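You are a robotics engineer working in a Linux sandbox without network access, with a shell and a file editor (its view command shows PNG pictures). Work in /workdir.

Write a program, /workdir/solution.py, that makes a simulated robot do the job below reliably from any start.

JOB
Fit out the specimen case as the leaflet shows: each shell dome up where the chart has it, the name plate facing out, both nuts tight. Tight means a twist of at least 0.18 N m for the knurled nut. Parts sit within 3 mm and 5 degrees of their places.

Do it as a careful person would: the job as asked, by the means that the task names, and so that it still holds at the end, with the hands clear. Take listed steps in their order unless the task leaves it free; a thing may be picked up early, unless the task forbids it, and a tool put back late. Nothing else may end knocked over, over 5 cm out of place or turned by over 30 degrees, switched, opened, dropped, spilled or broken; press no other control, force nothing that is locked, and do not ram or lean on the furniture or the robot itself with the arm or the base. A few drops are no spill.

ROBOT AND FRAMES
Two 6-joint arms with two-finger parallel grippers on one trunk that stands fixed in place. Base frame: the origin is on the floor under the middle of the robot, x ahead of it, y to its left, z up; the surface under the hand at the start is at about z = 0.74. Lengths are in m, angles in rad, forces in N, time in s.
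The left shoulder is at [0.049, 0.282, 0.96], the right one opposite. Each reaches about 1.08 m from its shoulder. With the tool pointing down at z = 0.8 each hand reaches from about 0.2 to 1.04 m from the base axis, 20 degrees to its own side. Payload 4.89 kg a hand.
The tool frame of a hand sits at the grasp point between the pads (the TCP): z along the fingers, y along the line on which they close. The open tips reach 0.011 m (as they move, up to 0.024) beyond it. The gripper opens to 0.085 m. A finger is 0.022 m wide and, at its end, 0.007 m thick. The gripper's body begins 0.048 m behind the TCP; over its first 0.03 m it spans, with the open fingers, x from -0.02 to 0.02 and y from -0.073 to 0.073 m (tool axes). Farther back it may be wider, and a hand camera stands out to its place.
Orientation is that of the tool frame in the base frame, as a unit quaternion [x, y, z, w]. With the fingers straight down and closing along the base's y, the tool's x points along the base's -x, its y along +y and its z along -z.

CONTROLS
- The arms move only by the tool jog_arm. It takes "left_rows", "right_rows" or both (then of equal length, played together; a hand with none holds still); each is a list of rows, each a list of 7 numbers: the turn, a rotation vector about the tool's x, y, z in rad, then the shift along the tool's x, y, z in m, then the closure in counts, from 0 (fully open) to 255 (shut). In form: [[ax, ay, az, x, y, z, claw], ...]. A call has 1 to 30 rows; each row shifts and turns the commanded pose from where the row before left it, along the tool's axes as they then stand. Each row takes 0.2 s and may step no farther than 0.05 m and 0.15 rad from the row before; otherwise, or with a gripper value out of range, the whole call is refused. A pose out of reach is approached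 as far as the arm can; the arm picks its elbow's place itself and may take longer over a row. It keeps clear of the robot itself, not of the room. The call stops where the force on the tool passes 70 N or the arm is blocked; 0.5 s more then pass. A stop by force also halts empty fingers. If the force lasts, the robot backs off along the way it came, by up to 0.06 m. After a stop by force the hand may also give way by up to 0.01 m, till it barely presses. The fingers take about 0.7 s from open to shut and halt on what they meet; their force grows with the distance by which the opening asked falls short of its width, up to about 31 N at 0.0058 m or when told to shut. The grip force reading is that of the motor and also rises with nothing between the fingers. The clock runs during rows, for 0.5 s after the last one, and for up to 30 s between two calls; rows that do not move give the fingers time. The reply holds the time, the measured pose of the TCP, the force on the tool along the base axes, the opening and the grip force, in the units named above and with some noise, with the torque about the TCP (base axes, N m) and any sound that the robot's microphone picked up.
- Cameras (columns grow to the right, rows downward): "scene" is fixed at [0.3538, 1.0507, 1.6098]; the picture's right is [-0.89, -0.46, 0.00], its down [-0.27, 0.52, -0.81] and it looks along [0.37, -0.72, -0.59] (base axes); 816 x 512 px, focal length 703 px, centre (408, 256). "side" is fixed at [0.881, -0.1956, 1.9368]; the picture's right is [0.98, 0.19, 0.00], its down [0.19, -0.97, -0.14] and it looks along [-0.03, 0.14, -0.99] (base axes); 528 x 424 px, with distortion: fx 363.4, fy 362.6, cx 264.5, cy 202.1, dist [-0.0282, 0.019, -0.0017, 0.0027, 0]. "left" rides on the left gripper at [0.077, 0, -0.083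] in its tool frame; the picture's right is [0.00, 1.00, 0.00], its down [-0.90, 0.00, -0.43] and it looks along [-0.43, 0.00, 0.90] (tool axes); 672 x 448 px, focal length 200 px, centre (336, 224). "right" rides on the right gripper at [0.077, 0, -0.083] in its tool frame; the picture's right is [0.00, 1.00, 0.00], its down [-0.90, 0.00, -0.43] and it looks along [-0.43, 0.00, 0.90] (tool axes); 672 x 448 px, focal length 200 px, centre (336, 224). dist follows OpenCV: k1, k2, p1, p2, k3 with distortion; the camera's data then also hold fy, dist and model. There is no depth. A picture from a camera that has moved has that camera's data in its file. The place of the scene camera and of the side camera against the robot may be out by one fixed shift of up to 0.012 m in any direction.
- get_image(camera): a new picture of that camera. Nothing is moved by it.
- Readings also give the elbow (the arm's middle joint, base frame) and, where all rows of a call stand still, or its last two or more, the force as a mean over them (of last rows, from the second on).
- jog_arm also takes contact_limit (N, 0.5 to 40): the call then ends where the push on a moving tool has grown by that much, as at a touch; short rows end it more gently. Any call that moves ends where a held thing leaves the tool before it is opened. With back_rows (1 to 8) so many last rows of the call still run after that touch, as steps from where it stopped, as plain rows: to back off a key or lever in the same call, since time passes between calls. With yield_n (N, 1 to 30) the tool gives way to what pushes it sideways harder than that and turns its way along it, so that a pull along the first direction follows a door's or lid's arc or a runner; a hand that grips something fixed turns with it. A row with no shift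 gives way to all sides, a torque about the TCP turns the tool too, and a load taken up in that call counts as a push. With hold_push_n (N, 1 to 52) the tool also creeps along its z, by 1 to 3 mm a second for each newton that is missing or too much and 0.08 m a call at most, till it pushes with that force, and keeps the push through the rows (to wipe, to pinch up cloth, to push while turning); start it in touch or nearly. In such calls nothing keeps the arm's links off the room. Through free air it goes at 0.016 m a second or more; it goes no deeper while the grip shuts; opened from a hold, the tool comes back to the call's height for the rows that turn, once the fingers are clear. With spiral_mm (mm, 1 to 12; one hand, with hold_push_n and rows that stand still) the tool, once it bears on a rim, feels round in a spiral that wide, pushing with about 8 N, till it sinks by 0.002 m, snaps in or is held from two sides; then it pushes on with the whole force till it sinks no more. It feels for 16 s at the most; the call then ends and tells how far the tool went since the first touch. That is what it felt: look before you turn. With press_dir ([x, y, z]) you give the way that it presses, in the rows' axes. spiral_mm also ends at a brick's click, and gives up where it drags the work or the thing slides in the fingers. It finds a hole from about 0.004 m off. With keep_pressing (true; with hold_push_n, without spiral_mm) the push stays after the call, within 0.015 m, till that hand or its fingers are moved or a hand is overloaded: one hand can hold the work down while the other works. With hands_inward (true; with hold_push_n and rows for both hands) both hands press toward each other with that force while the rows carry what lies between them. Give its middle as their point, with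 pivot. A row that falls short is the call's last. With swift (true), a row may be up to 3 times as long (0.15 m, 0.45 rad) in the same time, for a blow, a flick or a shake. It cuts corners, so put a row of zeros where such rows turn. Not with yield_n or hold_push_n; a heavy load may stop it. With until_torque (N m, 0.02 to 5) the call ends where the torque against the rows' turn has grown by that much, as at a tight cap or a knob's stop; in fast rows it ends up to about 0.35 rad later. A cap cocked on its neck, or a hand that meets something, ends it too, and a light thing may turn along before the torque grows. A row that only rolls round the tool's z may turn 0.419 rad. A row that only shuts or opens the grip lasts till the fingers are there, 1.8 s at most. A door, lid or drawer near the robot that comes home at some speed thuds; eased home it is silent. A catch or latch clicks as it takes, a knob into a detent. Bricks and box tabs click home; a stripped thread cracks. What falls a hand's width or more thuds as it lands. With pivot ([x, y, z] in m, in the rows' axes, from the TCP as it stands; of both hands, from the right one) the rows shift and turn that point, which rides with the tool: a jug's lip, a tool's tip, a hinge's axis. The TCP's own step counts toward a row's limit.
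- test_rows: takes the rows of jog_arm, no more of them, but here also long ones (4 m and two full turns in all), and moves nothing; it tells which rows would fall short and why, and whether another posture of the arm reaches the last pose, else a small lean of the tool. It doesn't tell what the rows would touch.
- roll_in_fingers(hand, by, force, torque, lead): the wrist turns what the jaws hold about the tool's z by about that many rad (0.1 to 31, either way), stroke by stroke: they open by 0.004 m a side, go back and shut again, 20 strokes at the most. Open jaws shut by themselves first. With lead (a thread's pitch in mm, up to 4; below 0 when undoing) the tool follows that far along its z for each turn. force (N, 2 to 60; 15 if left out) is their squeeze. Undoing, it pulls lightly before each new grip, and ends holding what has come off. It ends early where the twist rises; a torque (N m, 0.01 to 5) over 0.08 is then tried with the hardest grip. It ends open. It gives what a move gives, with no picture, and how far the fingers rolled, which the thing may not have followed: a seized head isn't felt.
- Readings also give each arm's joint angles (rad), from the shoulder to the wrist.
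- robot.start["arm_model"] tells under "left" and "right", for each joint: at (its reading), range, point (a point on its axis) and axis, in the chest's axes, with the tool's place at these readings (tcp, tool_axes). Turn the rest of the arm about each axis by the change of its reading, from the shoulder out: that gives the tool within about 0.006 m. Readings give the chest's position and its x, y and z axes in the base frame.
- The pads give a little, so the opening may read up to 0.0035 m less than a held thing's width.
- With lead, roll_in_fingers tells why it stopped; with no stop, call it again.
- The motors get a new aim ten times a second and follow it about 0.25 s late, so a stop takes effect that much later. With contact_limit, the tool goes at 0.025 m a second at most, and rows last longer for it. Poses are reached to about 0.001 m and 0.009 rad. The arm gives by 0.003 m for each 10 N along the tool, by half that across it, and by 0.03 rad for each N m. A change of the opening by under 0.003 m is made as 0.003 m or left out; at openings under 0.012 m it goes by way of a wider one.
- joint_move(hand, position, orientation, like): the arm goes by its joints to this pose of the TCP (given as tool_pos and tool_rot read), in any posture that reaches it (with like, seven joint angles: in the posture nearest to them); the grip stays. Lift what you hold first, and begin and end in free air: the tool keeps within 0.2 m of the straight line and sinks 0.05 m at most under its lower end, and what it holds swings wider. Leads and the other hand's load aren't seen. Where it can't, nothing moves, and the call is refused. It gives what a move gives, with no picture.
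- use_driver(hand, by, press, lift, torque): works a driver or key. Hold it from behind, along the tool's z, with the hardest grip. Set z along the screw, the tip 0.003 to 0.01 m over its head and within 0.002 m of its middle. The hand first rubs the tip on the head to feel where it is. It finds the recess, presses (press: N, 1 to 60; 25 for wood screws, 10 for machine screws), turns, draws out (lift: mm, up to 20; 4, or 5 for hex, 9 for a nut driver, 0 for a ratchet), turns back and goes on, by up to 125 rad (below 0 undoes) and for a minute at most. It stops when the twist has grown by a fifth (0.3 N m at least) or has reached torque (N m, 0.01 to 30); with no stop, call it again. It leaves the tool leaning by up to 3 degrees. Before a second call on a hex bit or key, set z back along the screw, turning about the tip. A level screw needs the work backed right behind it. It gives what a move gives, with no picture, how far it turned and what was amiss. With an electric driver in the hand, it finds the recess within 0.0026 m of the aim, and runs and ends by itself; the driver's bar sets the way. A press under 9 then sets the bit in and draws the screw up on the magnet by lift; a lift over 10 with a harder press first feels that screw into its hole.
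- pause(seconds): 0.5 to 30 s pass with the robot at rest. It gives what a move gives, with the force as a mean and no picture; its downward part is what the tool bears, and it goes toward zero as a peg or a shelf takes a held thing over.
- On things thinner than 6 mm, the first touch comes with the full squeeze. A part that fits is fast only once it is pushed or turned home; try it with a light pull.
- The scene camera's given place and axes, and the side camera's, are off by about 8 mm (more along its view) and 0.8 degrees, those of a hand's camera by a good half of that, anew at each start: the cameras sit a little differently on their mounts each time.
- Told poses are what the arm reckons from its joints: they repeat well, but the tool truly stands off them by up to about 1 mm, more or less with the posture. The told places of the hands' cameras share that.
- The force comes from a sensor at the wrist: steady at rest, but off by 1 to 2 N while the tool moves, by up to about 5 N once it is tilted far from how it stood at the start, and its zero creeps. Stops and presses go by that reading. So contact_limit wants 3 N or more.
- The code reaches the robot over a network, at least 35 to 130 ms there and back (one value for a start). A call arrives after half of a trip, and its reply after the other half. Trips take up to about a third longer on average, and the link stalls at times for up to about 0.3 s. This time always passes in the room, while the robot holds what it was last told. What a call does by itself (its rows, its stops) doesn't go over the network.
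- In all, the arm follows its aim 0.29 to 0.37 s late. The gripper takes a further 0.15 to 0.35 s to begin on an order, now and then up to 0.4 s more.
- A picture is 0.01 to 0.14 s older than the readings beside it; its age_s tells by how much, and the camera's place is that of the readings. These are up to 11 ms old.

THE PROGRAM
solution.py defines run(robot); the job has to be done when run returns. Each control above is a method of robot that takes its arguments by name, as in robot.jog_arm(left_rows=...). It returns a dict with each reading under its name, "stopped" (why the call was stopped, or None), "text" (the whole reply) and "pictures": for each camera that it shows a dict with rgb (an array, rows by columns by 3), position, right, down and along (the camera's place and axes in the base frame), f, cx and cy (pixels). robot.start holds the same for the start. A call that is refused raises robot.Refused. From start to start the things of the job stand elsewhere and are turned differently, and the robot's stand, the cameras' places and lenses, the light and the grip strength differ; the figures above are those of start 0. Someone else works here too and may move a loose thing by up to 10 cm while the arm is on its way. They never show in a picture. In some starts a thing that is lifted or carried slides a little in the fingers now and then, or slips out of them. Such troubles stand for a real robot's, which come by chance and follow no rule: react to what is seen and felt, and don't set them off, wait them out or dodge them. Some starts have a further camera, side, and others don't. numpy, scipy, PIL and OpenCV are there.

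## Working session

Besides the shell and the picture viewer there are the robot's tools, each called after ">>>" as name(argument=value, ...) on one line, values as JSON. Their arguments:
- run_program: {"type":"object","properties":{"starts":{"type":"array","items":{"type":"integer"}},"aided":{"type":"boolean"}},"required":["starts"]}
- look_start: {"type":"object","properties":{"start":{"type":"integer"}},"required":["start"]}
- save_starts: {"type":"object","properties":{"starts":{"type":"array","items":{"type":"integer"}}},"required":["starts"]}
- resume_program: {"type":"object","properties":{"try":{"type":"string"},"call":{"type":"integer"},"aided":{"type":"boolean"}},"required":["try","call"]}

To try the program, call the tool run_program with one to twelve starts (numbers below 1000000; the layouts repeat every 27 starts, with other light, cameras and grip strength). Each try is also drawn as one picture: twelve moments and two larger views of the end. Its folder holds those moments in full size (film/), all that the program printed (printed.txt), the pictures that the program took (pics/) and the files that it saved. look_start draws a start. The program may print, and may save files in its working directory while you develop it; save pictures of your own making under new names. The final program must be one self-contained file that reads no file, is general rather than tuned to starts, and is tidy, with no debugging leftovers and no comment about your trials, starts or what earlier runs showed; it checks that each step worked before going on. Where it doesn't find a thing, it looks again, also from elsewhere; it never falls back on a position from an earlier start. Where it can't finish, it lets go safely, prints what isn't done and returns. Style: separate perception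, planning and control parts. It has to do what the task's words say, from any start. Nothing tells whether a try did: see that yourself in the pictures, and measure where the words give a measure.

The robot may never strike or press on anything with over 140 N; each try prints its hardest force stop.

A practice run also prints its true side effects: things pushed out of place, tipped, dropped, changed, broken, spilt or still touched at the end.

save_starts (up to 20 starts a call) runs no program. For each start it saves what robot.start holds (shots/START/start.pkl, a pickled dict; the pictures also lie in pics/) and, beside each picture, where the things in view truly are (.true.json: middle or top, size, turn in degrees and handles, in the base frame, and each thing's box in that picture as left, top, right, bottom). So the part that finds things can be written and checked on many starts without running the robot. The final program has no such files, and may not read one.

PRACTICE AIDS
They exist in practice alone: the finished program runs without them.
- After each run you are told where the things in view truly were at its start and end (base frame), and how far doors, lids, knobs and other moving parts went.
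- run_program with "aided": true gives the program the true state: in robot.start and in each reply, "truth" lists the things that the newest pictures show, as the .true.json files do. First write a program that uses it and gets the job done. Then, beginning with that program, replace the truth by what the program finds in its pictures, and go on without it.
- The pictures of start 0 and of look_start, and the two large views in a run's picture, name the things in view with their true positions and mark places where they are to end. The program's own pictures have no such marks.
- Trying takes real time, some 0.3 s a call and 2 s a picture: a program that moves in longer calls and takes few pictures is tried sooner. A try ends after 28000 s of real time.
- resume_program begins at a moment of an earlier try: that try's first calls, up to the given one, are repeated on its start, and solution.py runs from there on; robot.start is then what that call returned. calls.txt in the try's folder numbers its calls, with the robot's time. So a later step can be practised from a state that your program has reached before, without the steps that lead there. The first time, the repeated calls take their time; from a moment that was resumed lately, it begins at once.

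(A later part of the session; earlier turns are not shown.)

>>> run_program(starts=[108,109,110,111,112,114,115,116,117,118,119,120], aided=true)

```text
start 108: the program ran to its end; ended at 1800 s after 780 calls; force stops 0; side effects: none; picture: runs/032_start108/film.png
truly, at the start (base frame, m): specimen case middle [0.901, -0.05, 0.767], turned -90.0 degrees; long divider middle [0.812, -0.284, 0.761], turned -5.0 degrees; short divider middle [0.922, -0.4, 0.761], turned -95.0 degrees; short divider middle [0.88, -0.396, 0.761], turned -95.0 degrees; short divider middle [0.838, -0.392, 0.761], turned -95.0 degrees; short divider middle [0.796, -0.388, 0.761], turned -95.0 degrees; name plate middle [0.733, -0.382, 0.762], turned -95.0 degrees; fan scallop middle [0.645, 0.409, 0.746], turned -157.0 degrees; young paua middle [0.854, 0.272, 0.747], turned -160.0 degrees; rock mussel middle [0.808, 0.39, 0.747], turned 52.0 degrees; ribbed cockle middle [0.879, 0.18, 0.748], turned 41.0 degrees; sea urchin middle [0.781, 0.246, 0.75], turned 57.0 degrees; spotted cowrie middle [0.654, 0.238, 0.75], turned 173.0 degrees; turban snail middle [0.712, 0.423, 0.752], turned 104.0 degrees; violet snail middle [0.688, 0.299, 0.75], turned -143.0 degrees; cushion star middle [0.914, 0.395, 0.746], turned 99.0 degrees
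truly, at the end (base frame, m): specimen case middle [0.901, -0.051, 0.767], turned -90.0 degrees; long divider middle [0.904, -0.051, 0.761], turned 90.0 degrees; short divider middle [0.904, -0.148, 0.761], turned 0.0 degrees; short divider middle [0.904, -0.083, 0.761], turned 0.0 degrees; short divider middle [0.904, -0.018, 0.761], turned 0.0 degrees; short divider middle [0.904, 0.047, 0.761], turned 0.0 degrees; name plate middle [0.822, -0.051, 0.762], turned -90.0 degrees; fan scallop middle [0.938, 0.079, 0.754], turned 154.0 degrees; young paua middle [0.939, 0.014, 0.755], turned -180.0 degrees; rock mussel middle [0.939, -0.051, 0.755], turned -90.0 degrees; ribbed cockle middle [0.941, -0.116, 0.756], turned 51.0 degrees; sea urchin middle [0.941, -0.181, 0.758], turned 8.0 degrees; spotted cowrie middle [0.868, 0.079, 0.757], turned -178.0 degrees; turban snail middle [0.87, 0.014, 0.76], turned 55.0 degrees; violet snail middle [0.87, -0.052, 0.758], turned -110.0 degrees; cushion star middle [0.868, -0.115, 0.754], turned 140.0 degrees
379 placing the young paua: the young paua didn't come to its place
445 placing the young paua: the young paua didn't come to its place
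528 placing the young paua: the young paua didn't come to its place
594 placing the young paua: the young paua didn't come to its place

start 109: the program ran to its end; ended at 1681 s after 673 calls; force stops 0; side effects: none; picture: runs/032_start109/film.png
truly, at the start (base frame, m): specimen case middle [0.901, -0.15, 0.767], turned -90.0 degrees; long divider middle [0.84, -0.397, 0.761], turned 6.0 degrees; short divider middle [0.97, -0.488, 0.761], turned -84.0 degrees; short divider middle [0.928, -0.493, 0.761], turned -84.0 degrees; short divider middle [0.887, -0.497, 0.761], turned -84.0 degrees; short divider middle [0.845, -0.502, 0.761], turned -84.0 degrees; name plate middle [0.781, -0.509, 0.762], turned -84.0 degrees; fan scallop middle [0.996, 0.308, 0.746], turned -157.0 degrees; young paua middle [0.992, 0.1, 0.747], turned -123.0 degrees; rock mussel middle [0.871, 0.379, 0.747], turned 152.0 degrees; ribbed cockle middle [0.846, 0.278, 0.748], turned -149.0 degrees; sea urchin middle [0.928, 0.115, 0.75], turned 93.0 degrees; spotted cowrie middle [0.744, 0.13, 0.75], turned 136.0 degrees; turban snail middle [0.738, 0.292, 0.752], turned 6.0 degrees; violet snail middle [1.038, -0.055, 0.75], turned 86.0 degrees; cushion star middle [0.835, 0.152, 0.746], turned -178.0 degrees
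truly, at the end (base frame, m): specimen case middle [0.902, -0.152, 0.767], turned -90.0 degrees; long divider middle [0.905, -0.152, 0.761], turned 90.0 degrees; short divider middle [0.905, -0.25, 0.761], turned 0.0 degrees; short divider middle [0.905, -0.185, 0.761], turned 0.0 degrees; short divider middle [0.906, -0.12, 0.761], turned 0.0 degrees; short divider middle [0.905, -0.055, 0.761], turned 0.0 degrees; name plate middle [0.823, -0.152, 0.762], turned -90.0 degrees; fan scallop middle [0.943, -0.021, 0.754], turned 157.0 degrees; young paua middle [0.938, -0.086, 0.755], turned 178.0 degrees; rock mussel middle [0.942, -0.152, 0.755], turned 89.0 degrees; ribbed cockle middle [0.942, -0.217, 0.756], turned 156.0 degrees; sea urchin middle [0.943, -0.281, 0.758], turned 44.0 degrees; spotted cowrie middle [0.869, -0.022, 0.757], turned 178.0 degrees; turban snail middle [0.87, -0.088, 0.76], turned -91.0 degrees; violet snail middle [0.871, -0.151, 0.758], turned 37.0 degrees; cushion star middle [0.868, -0.217, 0.754], turned 149.0 degrees
68 long divider: the right hand was stopped in row 18 (right hand): the held thing left the tool; the commanded pose is now the measured one
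111 short divider 1: the right hand was stopped in row 6 (right hand): the held thing left the tool; the commanded pose is now the measured one
190 short divider 4: the right hand was stopped in row 5 (right hand): the held thing left the tool; the commanded pose is now the measured one
270 placing the violet snail: the right hand was stopped in row 13 (right hand): the held thing left the tool; the commanded pose is now the measured one
309 placing the turban snail: the left hand was stopped in row 23 (left hand): the held thing left the tool; the commanded pose is now the measured one
394 placing the ribbed cockle: the left hand was stopped in row 9 (left hand): the held thing left the tool; the commanded pose is now the measured one
635 second nut: a nut didn't go onto its stud

start 110: the program ran to its end; ended at 1476 s after 514 calls; force stops 0; side effects: none; picture: runs/032_start110/film.png
truly, at the start (base frame, m): specimen case middle [0.9, 0.038, 0.767], turned -89.0 degrees; long divider middle [0.829, -0.192, 0.761], turned -1.0 degrees; short divider middle [0.948, -0.299, 0.761], turned -91.0 degrees; short divider middle [0.906, -0.298, 0.761], turned -91.0 degrees; short divider middle [0.864, -0.298, 0.761], turned -91.0 degrees; short divider middle [0.822, -0.297, 0.761], turned -91.0 degrees; name plate middle [0.758, -0.296, 0.762], turned -91.0 degrees; fan scallop middle [0.832, 0.301, 0.746], turned -50.0 degrees; young paua middle [0.973, 0.528, 0.747], turned 84.0 degrees; rock mussel middle [0.735, 0.327, 0.747], turned 79.0 degrees; ribbed cockle middle [0.706, 0.589, 0.748], turned -23.0 degrees; sea urchin middle [0.883, 0.39, 0.75], turned -26.0 degrees; spotted cowrie middle [0.821, 0.537, 0.75], turned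 -81.0 degrees; turban snail middle [0.956, 0.322, 0.752], turned 134.0 degrees; violet snail middle [0.886, 0.477, 0.75], turned 77.0 degrees; cushion star middle [0.657, 0.284, 0.746], turned -45.0 degrees
truly, at the end (base frame, m): specimen case middle [0.9, 0.038, 0.767], turned -89.0 degrees; long divider middle [0.903, 0.038, 0.761], turned 91.0 degrees; short divider middle [0.905, -0.059, 0.761], turned 1.0 degrees; short divider middle [0.904, 0.006, 0.761], turned 1.0 degrees; short divider middle [0.902, 0.07, 0.761], turned 1.0 degrees; short divider middle [0.901, 0.136, 0.761], turned 1.0 degrees; name plate middle [0.821, 0.036, 0.762], turned -89.0 degrees; fan scallop middle [0.935, 0.168, 0.754], turned -98.0 degrees; young paua middle [0.935, 0.104, 0.755], turned -175.0 degrees; rock mussel middle [0.938, 0.039, 0.755], turned 92.0 degrees; ribbed cockle middle [0.941, -0.027, 0.756], turned -71.0 degrees; sea urchin middle [0.941, -0.092, 0.758], turned -74.0 degrees; spotted cowrie middle [0.865, 0.166, 0.757], turned 3.0 degrees; turban snail middle [0.867, 0.099, 0.76], turned 87.0 degrees; violet snail middle [0.868, 0.036, 0.758], turned 29.0 degrees; cushion star middle [0.871, -0.028, 0.754], turned -4.0 degrees

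start 111: the program ran to its end; ended at 1348 s after 509 calls; force stops 0; side effects: none; picture: runs/032_start111/film.png
truly, at the start (base frame, m): specimen case middle [0.913, 0.0, 0.767], turned -91.0 degrees; long divider middle [0.838, -0.249, 0.761], turned 3.0 degrees; short divider middle [0.963, -0.348, 0.761], turned -87.0 degrees; short divider middle [0.921, -0.35, 0.761], turned -87.0 degrees; short divider middle [0.879, -0.352, 0.761], turned -87.0 degrees; short divider middle [0.837, -0.355, 0.761], turned -87.0 degrees; name plate middle [0.773, -0.358, 0.762], turned -87.0 degrees; fan scallop middle [0.97, 0.245, 0.746], turned -179.0 degrees; young paua middle [0.906, 0.374, 0.747], turned 143.0 degrees; rock mussel middle [0.773, 0.24, 0.747], turned -173.0 degrees; ribbed cockle middle [0.63, 0.293, 0.748], turned -43.0 degrees; sea urchin middle [0.79, 0.423, 0.75], turned 64.0 degrees; spotted cowrie middle [0.894, 0.25, 0.75], turned -155.0 degrees; turban snail middle [0.933, 0.453, 0.752], turned 3.0 degrees; violet snail middle [0.692, 0.326, 0.75], turned 60.0 degrees; cushion star middle [0.822, 0.321, 0.746], turned 49.0 degrees
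truly, at the end (base frame, m): specimen case middle [0.914, 0.0, 0.767], turned -90.0 degrees; long divider middle [0.917, 0.0, 0.761], turned 90.0 degrees; short divider middle [0.916, -0.097, 0.761], turned 0.0 degrees; short divider middle [0.917, -0.032, 0.761], turned 0.0 degrees; short divider middle [0.917, 0.032, 0.761], turned 0.0 degrees; short divider middle [0.918, 0.097, 0.761], turned 0.0 degrees; name plate middle [0.835, 0.0, 0.762], turned -91.0 degrees; fan scallop middle [0.953, 0.129, 0.754], turned 126.0 degrees; young paua middle [0.954, 0.066, 0.755], turned 178.0 degrees; rock mussel middle [0.953, -0.001, 0.755], turned 91.0 degrees; ribbed cockle middle [0.952, -0.065, 0.756], turned -92.0 degrees; sea urchin middle [0.952, -0.13, 0.758], turned 15.0 degrees; spotted cowrie middle [0.882, 0.131, 0.757], turned -179.0 degrees; turban snail middle [0.884, 0.065, 0.76], turned -46.0 degrees; violet snail middle [0.882, 0.001, 0.758], turned 11.0 degrees; cushion star middle [0.884, -0.064, 0.754], turned 5.0 degrees

start 112: the program ran to its end; ended at 1414 s after 525 calls; force stops 0; side effects: none; picture: runs/032_start112/film.png
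truly, at the start (base frame, m): specimen case middle [0.896, -0.08, 0.767], turned -90.0 degrees; long divider middle [0.835, -0.322, 0.761], turned 6.0 degrees; short divider middle [0.966, -0.413, 0.761], turned -84.0 degrees; short divider middle [0.924, -0.418, 0.761], turned -84.0 degrees; short divider middle [0.882, -0.422, 0.761], turned -84.0 degrees; short divider middle [0.841, -0.427, 0.761], turned -84.0 degrees; name plate middle [0.777, -0.434, 0.762], turned -84.0 degrees; fan scallop middle [0.755, 0.323, 0.746], turned 87.0 degrees; young paua middle [0.973, 0.175, 0.747], turned 2.0 degrees; rock mussel middle [0.926, 0.453, 0.747], turned 52.0 degrees; ribbed cockle middle [0.817, 0.244, 0.748], turned -69.0 degrees; sea urchin middle [0.659, 0.268, 0.75], turned 76.0 degrees; spotted cowrie middle [0.715, 0.191, 0.75], turned -13.0 degrees; turban snail middle [0.904, 0.209, 0.752], turned 18.0 degrees; violet snail middle [0.855, 0.3, 0.75], turned 179.0 degrees; cushion star middle [0.972, 0.306, 0.746], turned -101.0 degrees
truly, at the end (base frame, m): specimen case middle [0.896, -0.081, 0.767], turned -90.0 degrees; long divider middle [0.9, -0.081, 0.761], turned 90.0 degrees; short divider middle [0.899, -0.178, 0.761], turned 0.0 degrees; short divider middle [0.899, -0.113, 0.761], turned 0.0 degrees; short divider middle [0.9, -0.048, 0.761], turned 0.0 degrees; short divider middle [0.9, 0.016, 0.761], turned 0.0 degrees; name plate middle [0.818, -0.08, 0.762], turned -90.0 degrees; fan scallop middle [0.936, 0.048, 0.754], turned 38.0 degrees; young paua middle [0.934, -0.016, 0.755], turned 0.0 degrees; rock mussel middle [0.935, -0.083, 0.755], turned -90.0 degrees; ribbed cockle middle [0.934, -0.146, 0.756], turned -119.0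 degrees; sea urchin middle [0.935, -0.212, 0.758], turned 26.0 degrees; spotted cowrie middle [0.865, 0.047, 0.757], turned -3.0 degrees; turban snail middle [0.864, -0.017, 0.76], turned -31.0 degrees; violet snail middle [0.864, -0.083, 0.758], turned 129.0 degrees; cushion star middle [0.867, -0.147, 0.754], turned -43.0 degrees

start 114: the program ran to its end; ended at 1659 s after 626 calls; force stops 0; side effects: none; picture: runs/032_start114/film.png
truly, at the start (base frame, m): specimen case middle [0.927, -0.124, 0.767], turned 86.0 degrees; long divider middle [0.846, -0.356, 0.761], turned -1.0 degrees; short divider middle [0.965, -0.463, 0.761], turned -91.0 degrees; short divider middle [0.923, -0.462, 0.761], turned -91.0 degrees; short divider middle [0.881, -0.462, 0.761], turned -91.0 degrees; short divider middle [0.839, -0.461, 0.761], turned -91.0 degrees; name plate middle [0.775, -0.46, 0.762], turned -91.0 degrees; fan scallop middle [0.861, 0.304, 0.746], turned 88.0 degrees; young paua middle [0.663, 0.17, 0.747], turned 79.0 degrees; rock mussel middle [0.773, 0.217, 0.747], turned -156.0 degrees; ribbed cockle middle [0.827, 0.457, 0.748], turned -83.0 degrees; sea urchin middle [0.968, 0.249, 0.75], turned 62.0 degrees; spotted cowrie middle [0.758, 0.123, 0.75], turned 157.0 degrees; turban snail middle [0.915, 0.339, 0.752], turned -175.0 degrees; violet snail middle [0.792, 0.317, 0.75], turned 28.0 degrees; cushion star middle [0.862, 0.183, 0.746], turned -87.0 degrees
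truly, at the end (base frame, m): specimen case middle [0.927, -0.125, 0.767], turned 86.0 degrees; long divider middle [0.923, -0.124, 0.761], turned 86.0 degrees; short divider middle [0.916, -0.221, 0.761], turned -4.0 degrees; short divider middle [0.921, -0.157, 0.761], turned -4.0 degrees; short divider middle [0.926, -0.092, 0.761], turned -4.0 degrees; short divider middle [0.93, -0.027, 0.761], turned -4.0 degrees; fan scallop middle [0.878, -0.25, 0.754], turned 85.0 degrees; young paua middle [0.885, -0.187, 0.755], turned -3.0 degrees; rock mussel middle [0.887, -0.121, 0.755], turned -95.0 degrees; ribbed cockle middle [0.892, -0.056, 0.756], turned -38.0 degrees; sea urchin middle [0.898, 0.01, 0.758], turned 117.0 degrees; spotted cowrie middle [0.949, -0.256, 0.757], turned 174.0 degrees; turban snail middle [0.955, -0.191, 0.76], turned -130.0 degrees; violet snail middle [0.958, -0.128, 0.758], turned 73.0 degrees; cushion star middle [0.966, -0.064, 0.754], turned -45.0 degrees; wedge clam middle [0.972, 0.004, 0.754], turned -3.0 degrees
501 second nut: a nut didn't go onto its stud
528 second nut: a nut didn't go onto its stud
555 second nut: a nut didn't go onto its stud
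582 second nut: a nut didn't go onto its stud

start 115: the program ran to its end; ended at 1651 s after 672 calls; force stops 0; side effects: none; picture: runs/032_start115/film.png
truly, at the start (base frame, m): specimen case middle [0.911, -0.024, 0.767], turned -91.0 degrees; long divider middle [0.852, -0.278, 0.761], turned -1.0 degrees; short divider middle [0.969, -0.386, 0.761], turned -91.0 degrees; short divider middle [0.927, -0.385, 0.761], turned -91.0 degrees; short divider middle [0.885, -0.384, 0.761], turned -91.0 degrees; short divider middle [0.843, -0.383, 0.761], turned -91.0 degrees; name plate middle [0.779, -0.381, 0.762], turned -91.0 degrees; fan scallop middle [1.013, 0.204, 0.746], turned -109.0 degrees; young paua middle [0.758, 0.402, 0.747], turned -155.0 degrees; rock mussel middle [0.841, 0.239, 0.747], turned -100.0 degrees; ribbed cockle middle [0.972, 0.474, 0.748], turned -53.0 degrees; sea urchin middle [0.762, 0.32, 0.75], turned 149.0 degrees; spotted cowrie middle [0.908, 0.302, 0.75], turned 37.0 degrees; turban snail middle [0.859, 0.4, 0.752], turned -17.0 degrees; violet snail middle [1.001, 0.313, 0.75], turned -67.0 degrees; cushion star middle [0.654, 0.373, 0.746], turned 86.0 degrees
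truly, at the end (base frame, m): specimen case middle [0.91, -0.023, 0.767], turned -91.0 degrees; long divider middle [0.913, -0.024, 0.761], turned 89.0 degrees; short divider middle [0.912, -0.121, 0.761], turned -1.0 degrees; short divider middle [0.913, -0.056, 0.761], turned -1.0 degrees; short divider middle [0.914, 0.009, 0.761], turned -1.0 degrees; short divider middle [0.915, 0.074, 0.761], turned -1.0 degrees; name plate middle [0.831, -0.023, 0.762], turned -91.0 degrees; fan scallop middle [0.951, 0.105, 0.754], turned -175.0 degrees; young paua middle [0.949, 0.041, 0.755], turned -179.0 degrees; rock mussel middle [0.95, -0.023, 0.755], turned 90.0 degrees; ribbed cockle middle [0.948, -0.09, 0.756], turned -95.0 degrees; sea urchin middle [0.947, -0.153, 0.758], turned 99.0 degrees; spotted cowrie middle [0.881, 0.107, 0.757], turned 0.0 degrees; turban snail middle [0.878, 0.042, 0.76], turned -67.0 degrees; violet snail middle [0.879, -0.024, 0.758], turned -114.0 degrees; cushion star middle [0.878, -0.089, 0.754], turned 40.0 degrees
27 case: the right hand was stopped in row 6 (right hand): the held thing left the tool; the commanded pose is now the measured one
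253 placing the turban snail: the left hand was stopped in row 5 (left hand): the held thing left the tool; the commanded pose is now the measured one
433 placing the young paua: the young paua didn't come to its place
501 placing the young paua: the young paua didn't come to its place

start 116: the program ran to its end; ended at 1356 s after 707 calls; force stops 0; side effects: none; picture: runs/032_start116/film.png
truly, at the start (base frame, m): specimen case middle [0.914, -0.111, 0.767], turned -89.0 degrees; long divider middle [0.83, -0.34, 0.761], turned -8.0 degrees; short divider middle [0.934, -0.461, 0.761], turned -98.0 degrees; short divider middle [0.893, -0.455, 0.761], turned -98.0 degrees; short divider middle [0.851, -0.449, 0.761], turned -98.0 degrees; short divider middle [0.81, -0.444, 0.761], turned -98.0 degrees; name plate middle [0.746, -0.435, 0.762], turned -98.0 degrees; fan scallop middle [0.689, 0.349, 0.746], turned 165.0 degrees; young paua middle [0.761, 0.165, 0.747], turned 137.0 degrees; rock mussel middle [0.669, 0.136, 0.747], turned 47.0 degrees; ribbed cockle middle [0.835, 0.259, 0.748], turned 174.0 degrees; sea urchin middle [0.884, 0.185, 0.75], turned -171.0 degrees; spotted cowrie middle [0.788, 0.398, 0.75], turned -16.0 degrees; turban snail middle [0.75, 0.248, 0.752], turned 55.0 degrees; violet snail middle [0.663, 0.268, 0.75], turned 117.0 degrees; cushion star middle [0.942, 0.121, 0.746], turned -106.0 degrees
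truly, at the end (base frame, m): specimen case middle [0.717, 0.252, 0.767], turned -88.0 degrees; long divider middle [0.72, 0.252, 0.761], turned 92.0 degrees; short divider middle [0.724, 0.154, 0.761], turned 2.0 degrees; short divider middle [0.721, 0.219, 0.761], turned 2.0 degrees; short divider middle [0.719, 0.284, 0.761], turned 2.0 degrees; short divider middle [0.716, 0.349, 0.761], turned 2.0 degrees; name plate middle [0.638, 0.249, 0.762], turned -88.0 degrees; fan scallop middle [0.75, 0.382, 0.754], turned 118.0 degrees; young paua middle [0.752, 0.319, 0.755], turned -178.0 degrees; rock mussel middle [0.757, 0.253, 0.755], turned -87.0 degrees; ribbed cockle middle [0.758, 0.189, 0.756], turned 127.0 degrees; sea urchin middle [0.761, 0.123, 0.758], turned 142.0 degrees; spotted cowrie middle [0.679, 0.378, 0.757], turned 4.0 degrees; turban snail middle [0.683, 0.314, 0.76], turned 9.0 degrees; violet snail middle [0.685, 0.25, 0.758], turned 71.0 degrees; cushion star middle [0.687, 0.184, 0.754], turned -102.0 degrees
274 placing the wedge clam: the wedge clam didn't come to its place
556 first nut: a nut didn't go onto its stud
580 first nut: the lid is not where it was
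595 second nut: the lid is not where it was
607 second nut: the right hand missed its grip
621 first nut: the lid is not where it was
630 first nut: the fingers met something beside the first nut
639 second nut: the left hand missed its grip
648 second nut: the left hand missed its grip
654 first nut: the fingers met something beside the first nut
660 first nut: the fingers met something beside the first nut
669 second nut: the left hand missed its grip
678 second nut: the left hand missed its grip
680 FAILED ['first nut', 'second nut']
683 finished case: the lid is not where it was
687 finished case: the lid is not where it was
691 finished case: the lid is not where it was
695 finished case: the lid is not where it was
699 finished case: the lid is not where it was
703 finished case: the lid is not where it was
705 FAILED ['finished case']

start 117: the program ran to its end; ended at 1978 s after 850 calls; force stops 0; side effects: none; picture: runs/032_start117/film.png
truly, at the start (base frame, m): specimen case middle [0.916, -0.066, 0.767], turned -92.0 degrees; long divider middle [0.853, -0.335, 0.761], turned -15.0 degrees; short divider middle [0.941, -0.468, 0.761], turned -105.0 degrees; short divider middle [0.9, -0.457, 0.761], turned -105.0 degrees; short divider middle [0.86, -0.446, 0.761], turned -105.0 degrees; short divider middle [0.819, -0.435, 0.761], turned -105.0 degrees; name plate middle [0.758, -0.418, 0.762], turned -105.0 degrees; fan scallop middle [0.927, 0.273, 0.746], turned -52.0 degrees; young paua middle [0.775, 0.46, 0.747], turned 179.0 degrees; rock mussel middle [0.745, 0.324, 0.747], turned -29.0 degrees; ribbed cockle middle [0.996, 0.267, 0.748], turned 79.0 degrees; sea urchin middle [0.91, 0.204, 0.75], turned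 -169.0 degrees; spotted cowrie middle [0.673, 0.205, 0.75], turned 154.0 degrees; turban snail middle [0.747, 0.222, 0.752], turned -16.0 degrees; violet snail middle [0.672, 0.36, 0.75], turned 67.0 degrees; cushion star middle [0.904, 0.341, 0.746], turned -99.0 degrees
truly, at the end (base frame, m): specimen case middle [0.915, -0.067, 0.767], turned -92.0 degrees; long divider middle [0.918, -0.066, 0.761], turned 88.0 degrees; short divider middle [0.914, -0.164, 0.761], turned -2.0 degrees; short divider middle [0.917, -0.099, 0.761], turned -2.0 degrees; short divider middle [0.919, -0.034, 0.761], turned -2.0 degrees; short divider middle [0.921, 0.031, 0.761], turned -2.0 degrees; name plate middle [0.837, -0.064, 0.762], turned -92.0 degrees; fan scallop middle [0.958, 0.062, 0.754], turned -152.0 degrees; young paua middle [0.95, 0.011, 0.765], turned 180.0 degrees; rock mussel middle [0.954, -0.068, 0.755], turned -90.0 degrees; ribbed cockle middle [0.952, -0.133, 0.756], turned 20.0 degrees; sea urchin middle [0.949, -0.198, 0.758], turned 140.0 degrees; spotted cowrie middle [0.887, 0.064, 0.757], turned 178.0 degrees; turban snail middle [0.885, -0.001, 0.76], turned -67.0 degrees; violet snail middle [0.881, -0.066, 0.758], turned 16.0 degrees; cushion star middle [0.882, -0.132, 0.754], turned -79.0 degrees
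277 placing the ribbed cockle: the ribbed cockle is not where it was
370 placing the young paua: the left hand was stopped in row 6 (left hand): the held thing left the tool; the commanded pose is now the measured one
403 placing the young paua: the left hand was stopped in row 7 (left hand): the held thing left the tool; the commanded pose is now the measured one
434 placing the young paua: the young paua is not where it was
462 placing the young paua: the young paua is not where it was
490 placing the young paua: the young paua is not where it was
518 placing the young paua: the young paua is not where it was
520 FAILED ['placing the young paua']
578 checking the young paua: the young paua is not where it was
600 checking the young paua: the young paua is not where it was
639 checking the young paua: the young paua is not where it was
661 checking the young paua: the young paua is not where it was
683 checking the young paua: the young paua is not where it was
711 checking the young paua: the young paua is not where it was
713 FAILED ['checking the young paua']
785 second nut: a nut didn't go onto its stud
812 second nut: a nut didn't go onto its stud

start 118: the program ran to its end; ended at 1884 s after 807 calls; force stops 0; side effects: none; picture: runs/032_start118/film.png
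truly, at the start (base frame, m): specimen case middle [0.901, 0.05, 0.767], turned -90.0 degrees; long divider middle [0.815, -0.195, 0.761], turned 0.0 degrees; short divider middle [0.935, -0.3, 0.761], turned -90.0 degrees; short divider middle [0.893, -0.3, 0.761], turned -90.0 degrees; short divider middle [0.851, -0.3, 0.761], turned -90.0 degrees; short divider middle [0.809, -0.3, 0.761], turned -90.0 degrees; name plate middle [0.745, -0.3, 0.762], turned -90.0 degrees; fan scallop middle [0.666, 0.511, 0.746], turned 67.0 degrees; young paua middle [0.809, 0.386, 0.747], turned -137.0 degrees; rock mussel middle [0.746, 0.518, 0.747], turned 163.0 degrees; ribbed cockle middle [0.949, 0.276, 0.748], turned -41.0 degrees; sea urchin middle [0.881, 0.531, 0.75], turned -122.0 degrees; spotted cowrie middle [0.893, 0.414, 0.75], turned 123.0 degrees; turban snail middle [0.641, 0.399, 0.752], turned 19.0 degrees; violet snail middle [0.735, 0.322, 0.75], turned 31.0 degrees; cushion star middle [0.813, 0.313, 0.746], turned -77.0 degrees
truly, at the end (base frame, m): specimen case middle [0.901, 0.05, 0.767], turned -91.0 degrees; long divider middle [0.905, 0.05, 0.761], turned 89.0 degrees; short divider middle [0.904, -0.047, 0.761], turned -1.0 degrees; short divider middle [0.904, 0.018, 0.761], turned -1.0 degrees; short divider middle [0.905, 0.082, 0.761], turned -1.0 degrees; short divider middle [0.906, 0.147, 0.761], turned -1.0 degrees; name plate middle [0.823, 0.051, 0.762], turned -91.0 degrees; fan scallop middle [0.942, 0.179, 0.754], turned 18.0 degrees; young paua middle [0.941, 0.114, 0.755], turned 179.0 degrees; rock mussel middle [0.941, 0.049, 0.755], turned 88.0 degrees; ribbed cockle middle [0.939, -0.016, 0.756], turned -37.0 degrees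; sea urchin middle [0.939, -0.081, 0.758], turned -172.0 degrees; spotted cowrie middle [0.87, 0.179, 0.757], turned 180.0 degrees; turban snail middle [0.871, 0.115, 0.76], turned -30.0 degrees; violet snail middle [0.87, 0.052, 0.758], turned -20.0 degrees; cushion star middle [0.87, -0.015, 0.754], turned -41.0 degrees
392 placing the young paua: the young paua didn't come to its place
462 placing the young paua: the young paua didn't come to its place
508 placing the young paua: the left hand was stopped in row 1 (left hand): the held thing left the tool; the commanded pose is now the measured one
614 placing the young paua: the young paua didn't come to its place
716 lid: the right hand was stopped in row 13 (right hand): the held thing left the tool; the commanded pose is now the measured one

start 119: the program ran to its end; ended at 3401 s after 1636 calls; force stops 0; side effects: none; picture: runs/032_start119/film.png
truly, at the start (base frame, m): specimen case middle [0.916, -0.016, 0.767], turned 93.0 degrees; long divider middle [0.826, -0.238, 0.761], turned 1.0 degrees; short divider middle [0.948, -0.341, 0.761], turned -89.0 degrees; short divider middle [0.906, -0.342, 0.761], turned -89.0 degrees; short divider middle [0.864, -0.342, 0.761], turned -89.0 degrees; short divider middle [0.822, -0.343, 0.761], turned -89.0 degrees; name plate middle [0.758, -0.344, 0.762], turned -89.0 degrees; fan scallop middle [0.964, 0.33, 0.746], turned -178.0 degrees; young paua middle [1.044, 0.223, 0.747], turned 127.0 degrees; rock mussel middle [0.644, 0.315, 0.747], turned 93.0 degrees; ribbed cockle middle [0.662, 0.476, 0.748], turned -137.0 degrees; sea urchin middle [0.795, 0.448, 0.75], turned -55.0 degrees; spotted cowrie middle [0.667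, 0.205, 0.75], turned -167.0 degrees; turban snail middle [0.872, 0.487, 0.752], turned 140.0 degrees; violet snail middle [0.734, 0.269, 0.75], turned 106.0 degrees; cushion star middle [0.837, 0.237, 0.746], turned 130.0 degrees
truly, at the end (base frame, m): specimen case middle [0.914, -0.017, 0.767], turned 92.0 degrees; long divider middle [0.911, -0.017, 0.761], turned 92.0 degrees; short divider middle [0.915, -0.115, 0.761], turned 2.0 degrees; short divider middle [0.912, -0.049, 0.761], turned 2.0 degrees; short divider middle [0.91, 0.015, 0.761], turned 2.0 degrees; short divider middle [0.907, 0.08, 0.761], turned -178.0 degrees; name plate middle [0.992, -0.014, 0.762], turned 92.0 degrees; fan scallop middle [0.88, -0.148, 0.754], turned -127.0 degrees; young paua middle [0.874, -0.086, 0.753], turned 164.0 degrees; rock mussel middle [0.876, -0.018, 0.755], turned -87.0 degrees; ribbed cockle middle [0.873, 0.045, 0.756], turned -86.0 degrees; sea urchin middle [0.871, 0.111, 0.758], turned -4.0 degrees; spotted cowrie middle [0.952, -0.144, 0.757], turned 179.0 degrees; turban snail middle [0.949, -0.081, 0.76], turned -169.0 degrees; violet snail middle [0.945, -0.015, 0.758], turned 158.0 degrees; cushion star middle [0.942, 0.048, 0.754], turned 178.0 degrees
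68 long divider: the right hand was stopped in row 16 (right hand): the held thing left the tool; the commanded pose is now the measured one
99 long divider: the case is not where it was
123 long divider: a part didn't come to rest on the walls
144 long divider: a part didn't come to rest on the walls
165 long divider: a part didn't come to rest on the walls
200 long divider: a divider didn't go down into its slots
205 FAILED ['long divider']
212 short divider 1: the right hand was stopped in row 9 (right hand): the held thing left the tool; the commanded pose is now the measured one
257 short divider 1: a divider didn't go down into its slots
289 short divider 2: a divider didn't go down into its slots
331 short divider 2: a divider didn't go down into its slots
523 placing the young paua: the left hand was stopped in row 7 (left hand): the held thing left the tool; the commanded pose is now the measured one
535 placing the young paua: the left hand was stopped in row 26 (left hand): the held thing left the tool; the commanded pose is now the measured one
557 placing the ribbed cockle: the ribbed cockle is not where it was
768 placing the young paua: the young paua didn't come to its place
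857 placing the young paua: the young paua didn't come to its place
949 placing the young paua: the young paua didn't come to its place
1004 placing the young paua: the left hand missed its grip
1006 FAILED ['placing the young paua']
1113 checking the young paua: the young paua didn't come to its place
1194 checking the young paua: the young paua didn't come to its place
1300 checking the young paua: the young paua didn't come to its place
1404 checking the young paua: the young paua didn't come to its place
1485 checking the young paua: the young paua didn't come to its place
1556 checking the young paua: the young paua didn't come to its place
1558 FAILED ['checking the young paua']

start 120: the program ran to its end; ended at 1546 s after 627 calls; force stops 0; side effects: none; picture: runs/032_start120/film.png
truly, at the start (base frame, m): specimen case middle [0.931, -0.067, 0.767], turned -86.0 degrees; long divider middle [0.822, -0.289, 0.761], turned 0.0 degrees; short divider middle [0.941, -0.395, 0.761], turned -90.0 degrees; short divider middle [0.899, -0.395, 0.761], turned -90.0 degrees; short divider middle [0.857, -0.394, 0.761], turned -90.0 degrees; short divider middle [0.815, -0.394, 0.761], turned -90.0 degrees; name plate middle [0.751, -0.394, 0.762], turned -90.0 degrees; fan scallop middle [0.807, 0.208, 0.746], turned -122.0 degrees; young paua middle [0.949, 0.39, 0.747], turned 9.0 degrees; rock mussel middle [0.707, 0.386, 0.747], turned 58.0 degrees; ribbed cockle middle [0.674, 0.202, 0.748], turned -15.0 degrees; sea urchin middle [0.83, 0.367, 0.75], turned -138.0 degrees; spotted cowrie middle [0.665, 0.316, 0.75], turned 104.0 degrees; turban snail middle [0.859, 0.497, 0.752], turned 67.0 degrees; violet snail middle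 [0.992, 0.328, 0.75], turned 34.0 degrees; cushion star middle [0.999, 0.236, 0.746], turned -130.0 degrees
truly, at the end (base frame, m): specimen case middle [0.93, -0.068, 0.767], turned -86.0 degrees; long divider middle [0.934, -0.067, 0.761], turned 94.0 degrees; short divider middle [0.941, -0.165, 0.761], turned 4.0 degrees; short divider middle [0.936, -0.1, 0.761], turned 4.0 degrees; short divider middle [0.932, -0.035, 0.761], turned 4.0 degrees; short divider middle [0.927, 0.03, 0.761], turned 4.0 degrees; name plate middle [0.852, -0.074, 0.762], turned -86.0 degrees; fan scallop middle [0.96, 0.065, 0.754], turned -68.0 degrees; young paua middle [0.967, 0.0, 0.755], turned 5.0 degrees; rock mussel middle [0.968, -0.064, 0.755], turned 95.0 degrees; ribbed cockle middle [0.976, -0.13, 0.756], turned 38.0 degrees; sea urchin middle [0.979, -0.194, 0.758], turned -111.0 degrees; spotted cowrie middle [0.888, 0.058, 0.759], turned -170.0 degrees; turban snail middle [0.893, -0.003, 0.76], turned 120.0 degrees; violet snail middle [0.898, -0.07, 0.758], turned 88.0 degrees; cushion star middle [0.903, -0.136, 0.754], turned -109.0 degrees
278 placing the spotted cowrie: the left hand was stopped in row 9 (left hand): the held thing left the tool; the commanded pose is now the measured one
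432 placing the young paua: the young paua didn't come to its place
```

```bash
cd /workdir/dev; python3 check.py 032 open final
```

```text
108 scal 1.6 paua 0.7/0 muss 0.7/1 cock 1.2 urch 1.1 cowr 0.6/2 snaiT 1.4 snai 1.7 star 0.8 clam 4.1/6!
108 scal 1.5 paua 0.6/0 muss 0.6/0 cock 1.5 urch 1.5 cowr 0.6/2 snaiT 1.5 snai 2.0 star 0.9
109 scal 3.1! paua 2.9/-3 muss 1.4/-2 cock 1.5 urch 2.6 cowr 0.6/-2 snaiT 1.2 snai 1.4 star 1.7
109 scal 2.6 paua 3.0/-2 muss 1.4/-1 cock 1.5 urch 2.8 cowr 0.8/-2 snaiT 0.8 snai 1.8 star 1.6
110 scal 0.5 paua 1.7/4 muss 0.7/1 cock 1.1 urch 0.9 cowr 1.3/2 snaiT 3.5! snai 1.2 star 3.1!
110 scal 1.3 paua 2.2/4 muss 0.5/1 cock 1.5 urch 0.9 cowr 1.4/2 snaiT 3.5! snai 1.5 star 2.3
111 scal 0.8 paua 1.9/-2 muss 1.6/1 cock 0.1 urch 0.9 cowr 0.8/2 snaiT 2.4 snai 0.6 star 3.0! clam 1.8/5!
111 scal 0.8 paua 1.7/-2 muss 1.0/1 cock 0.3 urch 0.2 cowr 0.8/1 snaiT 2.2 snai 1.0 star 2.9
112 scal 0.5 paua 1.3/0 muss 1.7/1 cock 0.2 urch 1.4 cowr 1.9/-3 snaiT 1.8 snai 2.1 star 3.8!
112 scal 1.3 paua 1.0/0 muss 2.0/0 cock 0.5 urch 1.2 cowr 2.4/-3 snaiT 1.2 snai 2.2 star 3.7!
114 scal 0.8 paua 1.7/1 muss 1.2/0 cock 1.5 urch 1.3 cowr 0.5/-1 snaiT 0.5 snai 1.8 star 2.9
114 scal 1.9 paua 1.4/1 muss 1.6/-1 cock 1.4 urch 2.4 cowr 1.1/-2 snaiT 1.1 snai 1.4 star 2.9
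115 scal 1.1 paua 1.0/2 muss 1.7/1 cock 0.9 urch 2.1 cowr 1.4/1 snaiT 0.2 snai 1.8 star 1.8
115 scal 1.1 paua 0.8/2 muss 1.5/1 cock 1.2 urch 0.9 cowr 1.1/1 snaiT 0.9 snai 1.8 star 1.9
116 scal 0.8 paua 1.4/0 muss 1.4/1 cock 1.6 urch 1.5 cowr 1.9/2 snaiT 1.2 snai 0.4 star 1.3
116 scal 1.2 paua 1.4/0 muss 1.5/1 cock 0.8 urch 0.7 cowr 2.5/2 snaiT 1.7 snai 0.7 star 1.5
117 scal 0.8 paua 20.3/-2! tilt65 muss 1.2/2 cock 1.8 urch 0.8 cowr 1.0/0 snaiT 1.0 snai 1.7 star 2.2
117 scal 0.2 paua 15.2/2! tilt50 muss 0.6/2 cock 0.9 urch 0.2 cowr 0.4/0 snaiT 0.5 snai 1.5 star 2.4
118 scal 1.1 paua 0.6/0 muss 1.4/-2 cock 0.4 urch 0.9 cowr 0.9/0 snaiT 1.6 snai 2.3 star 1.9
118 scal 0.5 paua 0.5/0 muss 1.2/-1 cock 0.5 urch 1.1 cowr 1.6/1 snaiT 1.3 snai 1.9 star 2.1
119 scal 0.9 paua 5.3/-18! tilt170 muss 0.7/1 cock 1.5 urch 0.5 cowr 1.5/-2 snaiT 0.6 snai 1.6 star 2.1
119 scal 0.6 paua 4.7/-18! tilt170 muss 0.7/1 cock 1.4 urch 0.5 cowr 1.9/-3 snaiT 0.2 snai 1.7 star 2.3
120 scal 0.9 paua 2.0/1 muss 0.8/1 cock 1.8 urch 1.5 cowr 1.9/6! tilt108 snaiT 2.0 snai 0.4 star 1.5
120 scal 0.5 paua 2.7/1 muss 1.5/1 cock 2.5 urch 1.3 cowr 1.8/6! tilt108 snaiT 2.4 snai 0.2 star 1.1
```

```bash
cd /workdir/dev; for s in 108 115 118 120; do echo == $s; grep -h "sight young\|# put\|# down\|# gap\|#!" ../runs/032_start$s/log.txt | awk '/sight young/{on=1} on' | cut -c1-190 | head -24; done
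```

```text
== 108
   # sight young paua 0.02 (854.4 272.0 740.0 yaw 20.00) 1.30 in case (-308.5 159.4 0.0 yaw 109.76) TRUE (-308.5 159.0 0.0 yaw -70.24) tilt 0
   # down width 34.00 opening 46.00 room 6.00 high 0.24 yaw 20.00
   # gap 33.60
   # put 0.00 33.60
   # sight young paua 0.02 (728.3 28.7 748.0 yaw -1.00) 1.36 in case (-65.5 32.2 8.0 yaw 88.78) TRUE (-65.7 32.8 8.0 yaw -91.22) tilt 0
   # down width 34.00 opening 30.00 room -2.20 high 5.41 yaw -1.00
   # sight young paua 0.02 (728.3 28.3 748.0 yaw -1.00) 1.36 in case (-64.6 32.2 8.0 yaw 88.72) TRUE (-64.3 31.9 8.0 yaw -90.28) tilt 0
   # down width 34.00 opening 30.00 room -2.13 high 5.00 yaw -1.00
   # sight young paua 0.02 (727.9 27.9 748.0 yaw -1.00) 1.34 in case (-64.6 31.7 8.0 yaw 88.74) TRUE (-64.7 31.8 8.0 yaw -90.26) tilt 0
   # down width 34.00 opening 30.00 room -2.13 high 4.73 yaw -1.00
   # sight young paua 0.02 (727.5 27.9 748.0 yaw 1.00) 1.33 in case (-64.5 31.5 8.0 yaw 90.73) TRUE (-64.6 31.0 8.0 yaw -90.27) tilt 0
   # down width 34.00 opening 30.00 room -2.17 high 5.70 yaw 1.00
   # sight young paua 0.02 (726.3 27.9 748.0 yaw -3.00) 1.26 in case (-64.8 30.3 8.0 yaw 86.73) TRUE (-64.8 30.0 8.0 yaw -91.27) tilt 0
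   # down width 34.00 opening 30.00 room -2.17 high 5.29 yaw -3.00
   # sight young paua 0.02 (726.3 27.5 748.0 yaw -3.00) 1.26 in case (-64.5 30.3 8.0 yaw 86.77) TRUE (-65.0 30.0 8.0 yaw -92.23) tilt 0
   # down width 34.03 opening 30.00 room -2.15 high 4.72 yaw 0.00
   # sight young paua 0.02 (725.9 27.5 748.0 yaw -3.00) 1.25 in case (-64.5 29.9 8.0 yaw 86.76) TRUE (-65.0 30.0 8.0 yaw -91.24) tilt 0
   # down width 34.03 opening 30.00 room -2.14 high 5.92 yaw -0.00
   #! placing the young paua: the young paua didn't come to its place
   # sight young paua 0.02 (725.5 27.5 748.0 yaw -1.00) 1.25 in case (-64.6 29.6 8.0 yaw 88.77) TRUE (-65.0 30.0 8.0 yaw -90.23) tilt 0
   # down width 34.00 opening 30.00 room -2.16 high 6.51 yaw -1.00
   # sight young paua 0.02 (725.5 28.3 748.0 yaw -1.00) 1.29 in case (-65.3 29.3 8.0 yaw 88.80) TRUE (-65.0 29.8 8.0 yaw -89.20) tilt 0
   # down width 34.00 opening 30.00 room -2.08 high 5.81 yaw -1.00
   # sight young paua 0.02 (725.5 28.7 748.0 yaw -1.00) 1.27 in case (-65.6 29.4 8.0 yaw 88.82) TRUE (-65.8 28.9 8.0 yaw -89.18) tilt 0
== 115
   # sight young paua 0.02 (758.0 402.0 740.0 yaw 26.00) 1.27 in case (-440.7 71.8 0.0 yaw 112.78) TRUE (-440.7 71.8 0.0 yaw -68.22) tilt 0
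   # down width 34.00 opening 46.00 room 6.00 high 0.06 yaw 26.00
   # gap 33.60
   # put 0.00 33.60
   # sight young paua 0.02 (743.0 21.8 748.0 yaw 1.00) 1.36 in case (-61.9 35.3 8.0 yaw 87.82) TRUE (-62.1 35.3 8.0 yaw -92.18) tilt 0
   # down width 42.27 opening 44.00 room -0.62 high 0.01 yaw -47.00
   # gap 41.20
   # put 4.02 41.20
   # sight young paua 0.02 (739.3 209.6 740.0 yaw -1.00) 1.29 in case (-249.6 42.0 0.0 yaw 85.82) TRUE (-249.0 42.7 0.0 yaw -93.18) tilt 0
   # down width 34.00 opening 46.00 room 6.00 high -0.10 yaw -1.00
   # gap 33.60
   # put 0.00 33.60
   # sight young paua 0.02 (740.3 26.7 748.0 yaw 5.00) 1.34 in case (-67.6 32.9 8.0 yaw 91.76) TRUE (-67.9 32.6 8.0 yaw -88.24) tilt 0
   # down width 34.00 opening 30.00 room -4.41 high 8.59 yaw 5.00
   # sight young paua 0.02 (740.3 24.7 748.0 yaw 5.00) 1.34 in case (-65.1 32.7 8.0 yaw 91.84) TRUE (-65.3 32.4 8.0 yaw -88.16) tilt 0
   # down width 34.00 opening 30.00 room -2.00 high 5.41 yaw 5.00
   # sight young paua 0.02 (739.9 24.7 748.0 yaw 6.00) 1.35 in case (-64.9 32.4 8.0 yaw 92.82) TRUE (-65.2 32.5 8.0 yaw -88.18) tilt 0
   # down width 34.00 opening 30.00 room -2.00 high 5.90 yaw 6.00
   # sight young paua 0.02 (740.3 24.3 748.0 yaw 5.00) 1.36 in case (-64.6 32.5 8.0 yaw 91.85) TRUE (-65.3 32.2 8.0 yaw -87.15) tilt 0
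   # down width 34.00 opening 30.00 room -2.22 high 5.30 yaw 5.00
   # sight young paua 0.02 (739.9 24.3 748.0 yaw 5.00) 1.35 in case (-64.5 32.2 8.0 yaw 91.88) TRUE (-65.1 32.3 8.0 yaw -88.12) tilt 0
   # down width 34.00 opening 30.00 room -2.35 high 5.53 yaw 5.00
   #! placing the young paua: the young paua didn't come to its place
   # sight young paua 0.02 (739.9 24.3 748.0 yaw 6.00) 1.34 in case (-64.8 32.2 8.0 yaw 92.84) TRUE (-64.4 32.3 8.0 yaw -88.16) tilt 0
== 118
   # sight young paua 0.02 (808.4 386.0 740.0 yaw 48.00) 1.30 in case (-313.4 102.4 0.0 yaw 136.03) TRUE (-313.4 103.0 0.0 yaw -48.97) tilt 0
   # down width 34.00 opening 46.00 room 6.00 high 0.15 yaw 48.00
   # gap 33.60
   # put 0.00 33.20
   # sight young paua 0.02 (751.4 138.5 748.0 yaw 175.00) 1.36 in case (-67.8 36.9 8.0 yaw -96.88) TRUE (-68.2 36.5 8.0 yaw -96.88) tilt 0
   # down width 40.84 opening 44.00 room -0.66 high 0.05 yaw -47.00
   # gap 34.90
   # put 0.00 34.90
   # sight young paua 0.02 (748.0 134.4 748.0 yaw 16.00) 1.38 in case (-63.7 33.5 8.0 yaw 104.14) TRUE (-64.3 33.5 8.0 yaw -77.86) tilt 0
   # down width 38.68 opening 42.00 room 1.14 high 0.13 yaw 49.00
   # gap 33.20
   # put 0.00 33.20
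   # sight young paua 0.02 (746.7 137.3 748.0 yaw 167.00) 1.37 in case (-66.7 32.1 8.0 yaw -104.87) TRUE (-66.4 31.4 8.0 yaw -105.87) tilt 0
   # down width 38.68 opening 43.00 room 1.56 high 0.12 yaw -46.00
   # gap 35.10
   # put 0.00 35.10
   # sight young paua 0.02 (749.7 132.9 748.0 yaw 12.00) 1.39 in case (-62.0 35.0 8.0 yaw 100.14) TRUE (-62.1 35.4 8.0 yaw -79.86) tilt 0
   # down width 40.13 opening 45.00 room 0.78 high -0.08 yaw 51.00
   # gap 33.60
   # put 0.00 33.60
   # sight young paua 0.02 (747.0 139.6 748.0 yaw 167.00) 1.36 in case (-68.9 32.3 8.0 yaw -104.88) TRUE (-69.3 32.4 8.0 yaw -104.88) tilt 0
   # down width 38.68 opening 43.00 room 1.15 high 0.03 yaw -46.00
   # gap 35.60
   # put 4.24 35.60
== 120
   # sight young paua 0.02 (947.6 389.6 740.0 yaw 10.00) 1.35 in case (-447.1 211.2 0.0 yaw 101.98) TRUE (-447.6 212.6 0.0 yaw 100.98) tilt 0
   # down width 34.00 opening 46.00 room 6.00 high -0.13 yaw 10.00
   # gap 33.50
   # put 0.00 33.50
   # sight young paua 0.02 (763.0 12.1 748.0 yaw 176.00) 1.34 in case (-63.3 39.8 8.0 yaw -92.00) TRUE (-64.2 40.7 8.0 yaw 88.00) tilt 0
   # down width 34.00 opening 30.00 room -3.53 high 5.31 yaw -4.00
   # sight young paua 0.02 (763.4 13.3 748.0 yaw -4.00) 1.32 in case (-64.8 40.0 8.0 yaw 88.05) TRUE (-65.5 40.6 8.0 yaw 89.05) tilt 0
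   # down width 34.00 opening 30.00 room -2.02 high 5.31 yaw -4.00
   # sight young paua 0.02 (763.0 12.9 748.0 yaw 176.00) 1.32 in case (-64.6 39.7 8.0 yaw -91.94) TRUE (-65.7 40.7 8.0 yaw 89.06) tilt 0
   # down width 34.00 opening 30.00 room -2.22 high 6.89 yaw -4.00
   # sight young paua 0.02 (763.4 12.1 748.0 yaw 177.00) 1.32 in case (-64.0 40.0 8.0 yaw -90.93) TRUE (-63.9 40.6 8.0 yaw 89.07) tilt 0
   # down width 34.00 opening 30.00 room -2.75 high 5.89 yaw -3.00
   # sight young paua 0.02 (763.4 12.1 748.0 yaw -3.00) 1.31 in case (-64.2 40.0 8.0 yaw 89.13) TRUE (-64.1 40.6 8.0 yaw 90.13) tilt 0
   # down width 34.00 opening 30.00 room -2.48 high 5.91 yaw -3.00
   # sight young paua 0.02 (763.0 12.1 748.0 yaw -2.00) 1.31 in case (-64.8 39.7 8.0 yaw 90.18) TRUE (-64.8 40.7 8.0 yaw 90.18) tilt 0
   # down width 34.00 opening 30.00 room -2.00 high 5.19 yaw -2.00
   # sight young paua 0.02 (763.0 11.7 748.0 yaw -1.00) 1.32 in case (-64.8 39.5 8.0 yaw 91.21) TRUE (-65.1 40.5 8.0 yaw 90.21) tilt 0
   # down width 34.00 opening 30.00 room -2.00 high 6.90 yaw -1.00
   #! placing the young paua: the young paua didn't come to its place
   # sight young paua 0.02 (763.8 9.7 748.0 yaw 175.00) 1.23 in case (-62.8 40.6 8.0 yaw -92.77) TRUE (-63.1 41.7 8.0 yaw 86.23) tilt 0
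   # down width 34.00 opening 30.00 room -4.11 high 7.63 yaw -5.00
   # sight young paua 0.02 (765.0 9.3 748.0 yaw 167.00) 1.14 in case (-62.7 41.9 8.0 yaw -100.82) TRUE (-63.4 42.9 8.0 yaw 80.18) tilt 0
   # down width 38.68 opening 39.00 room -0.05 high -0.02 yaw -46.00
   # gap 38.00
```

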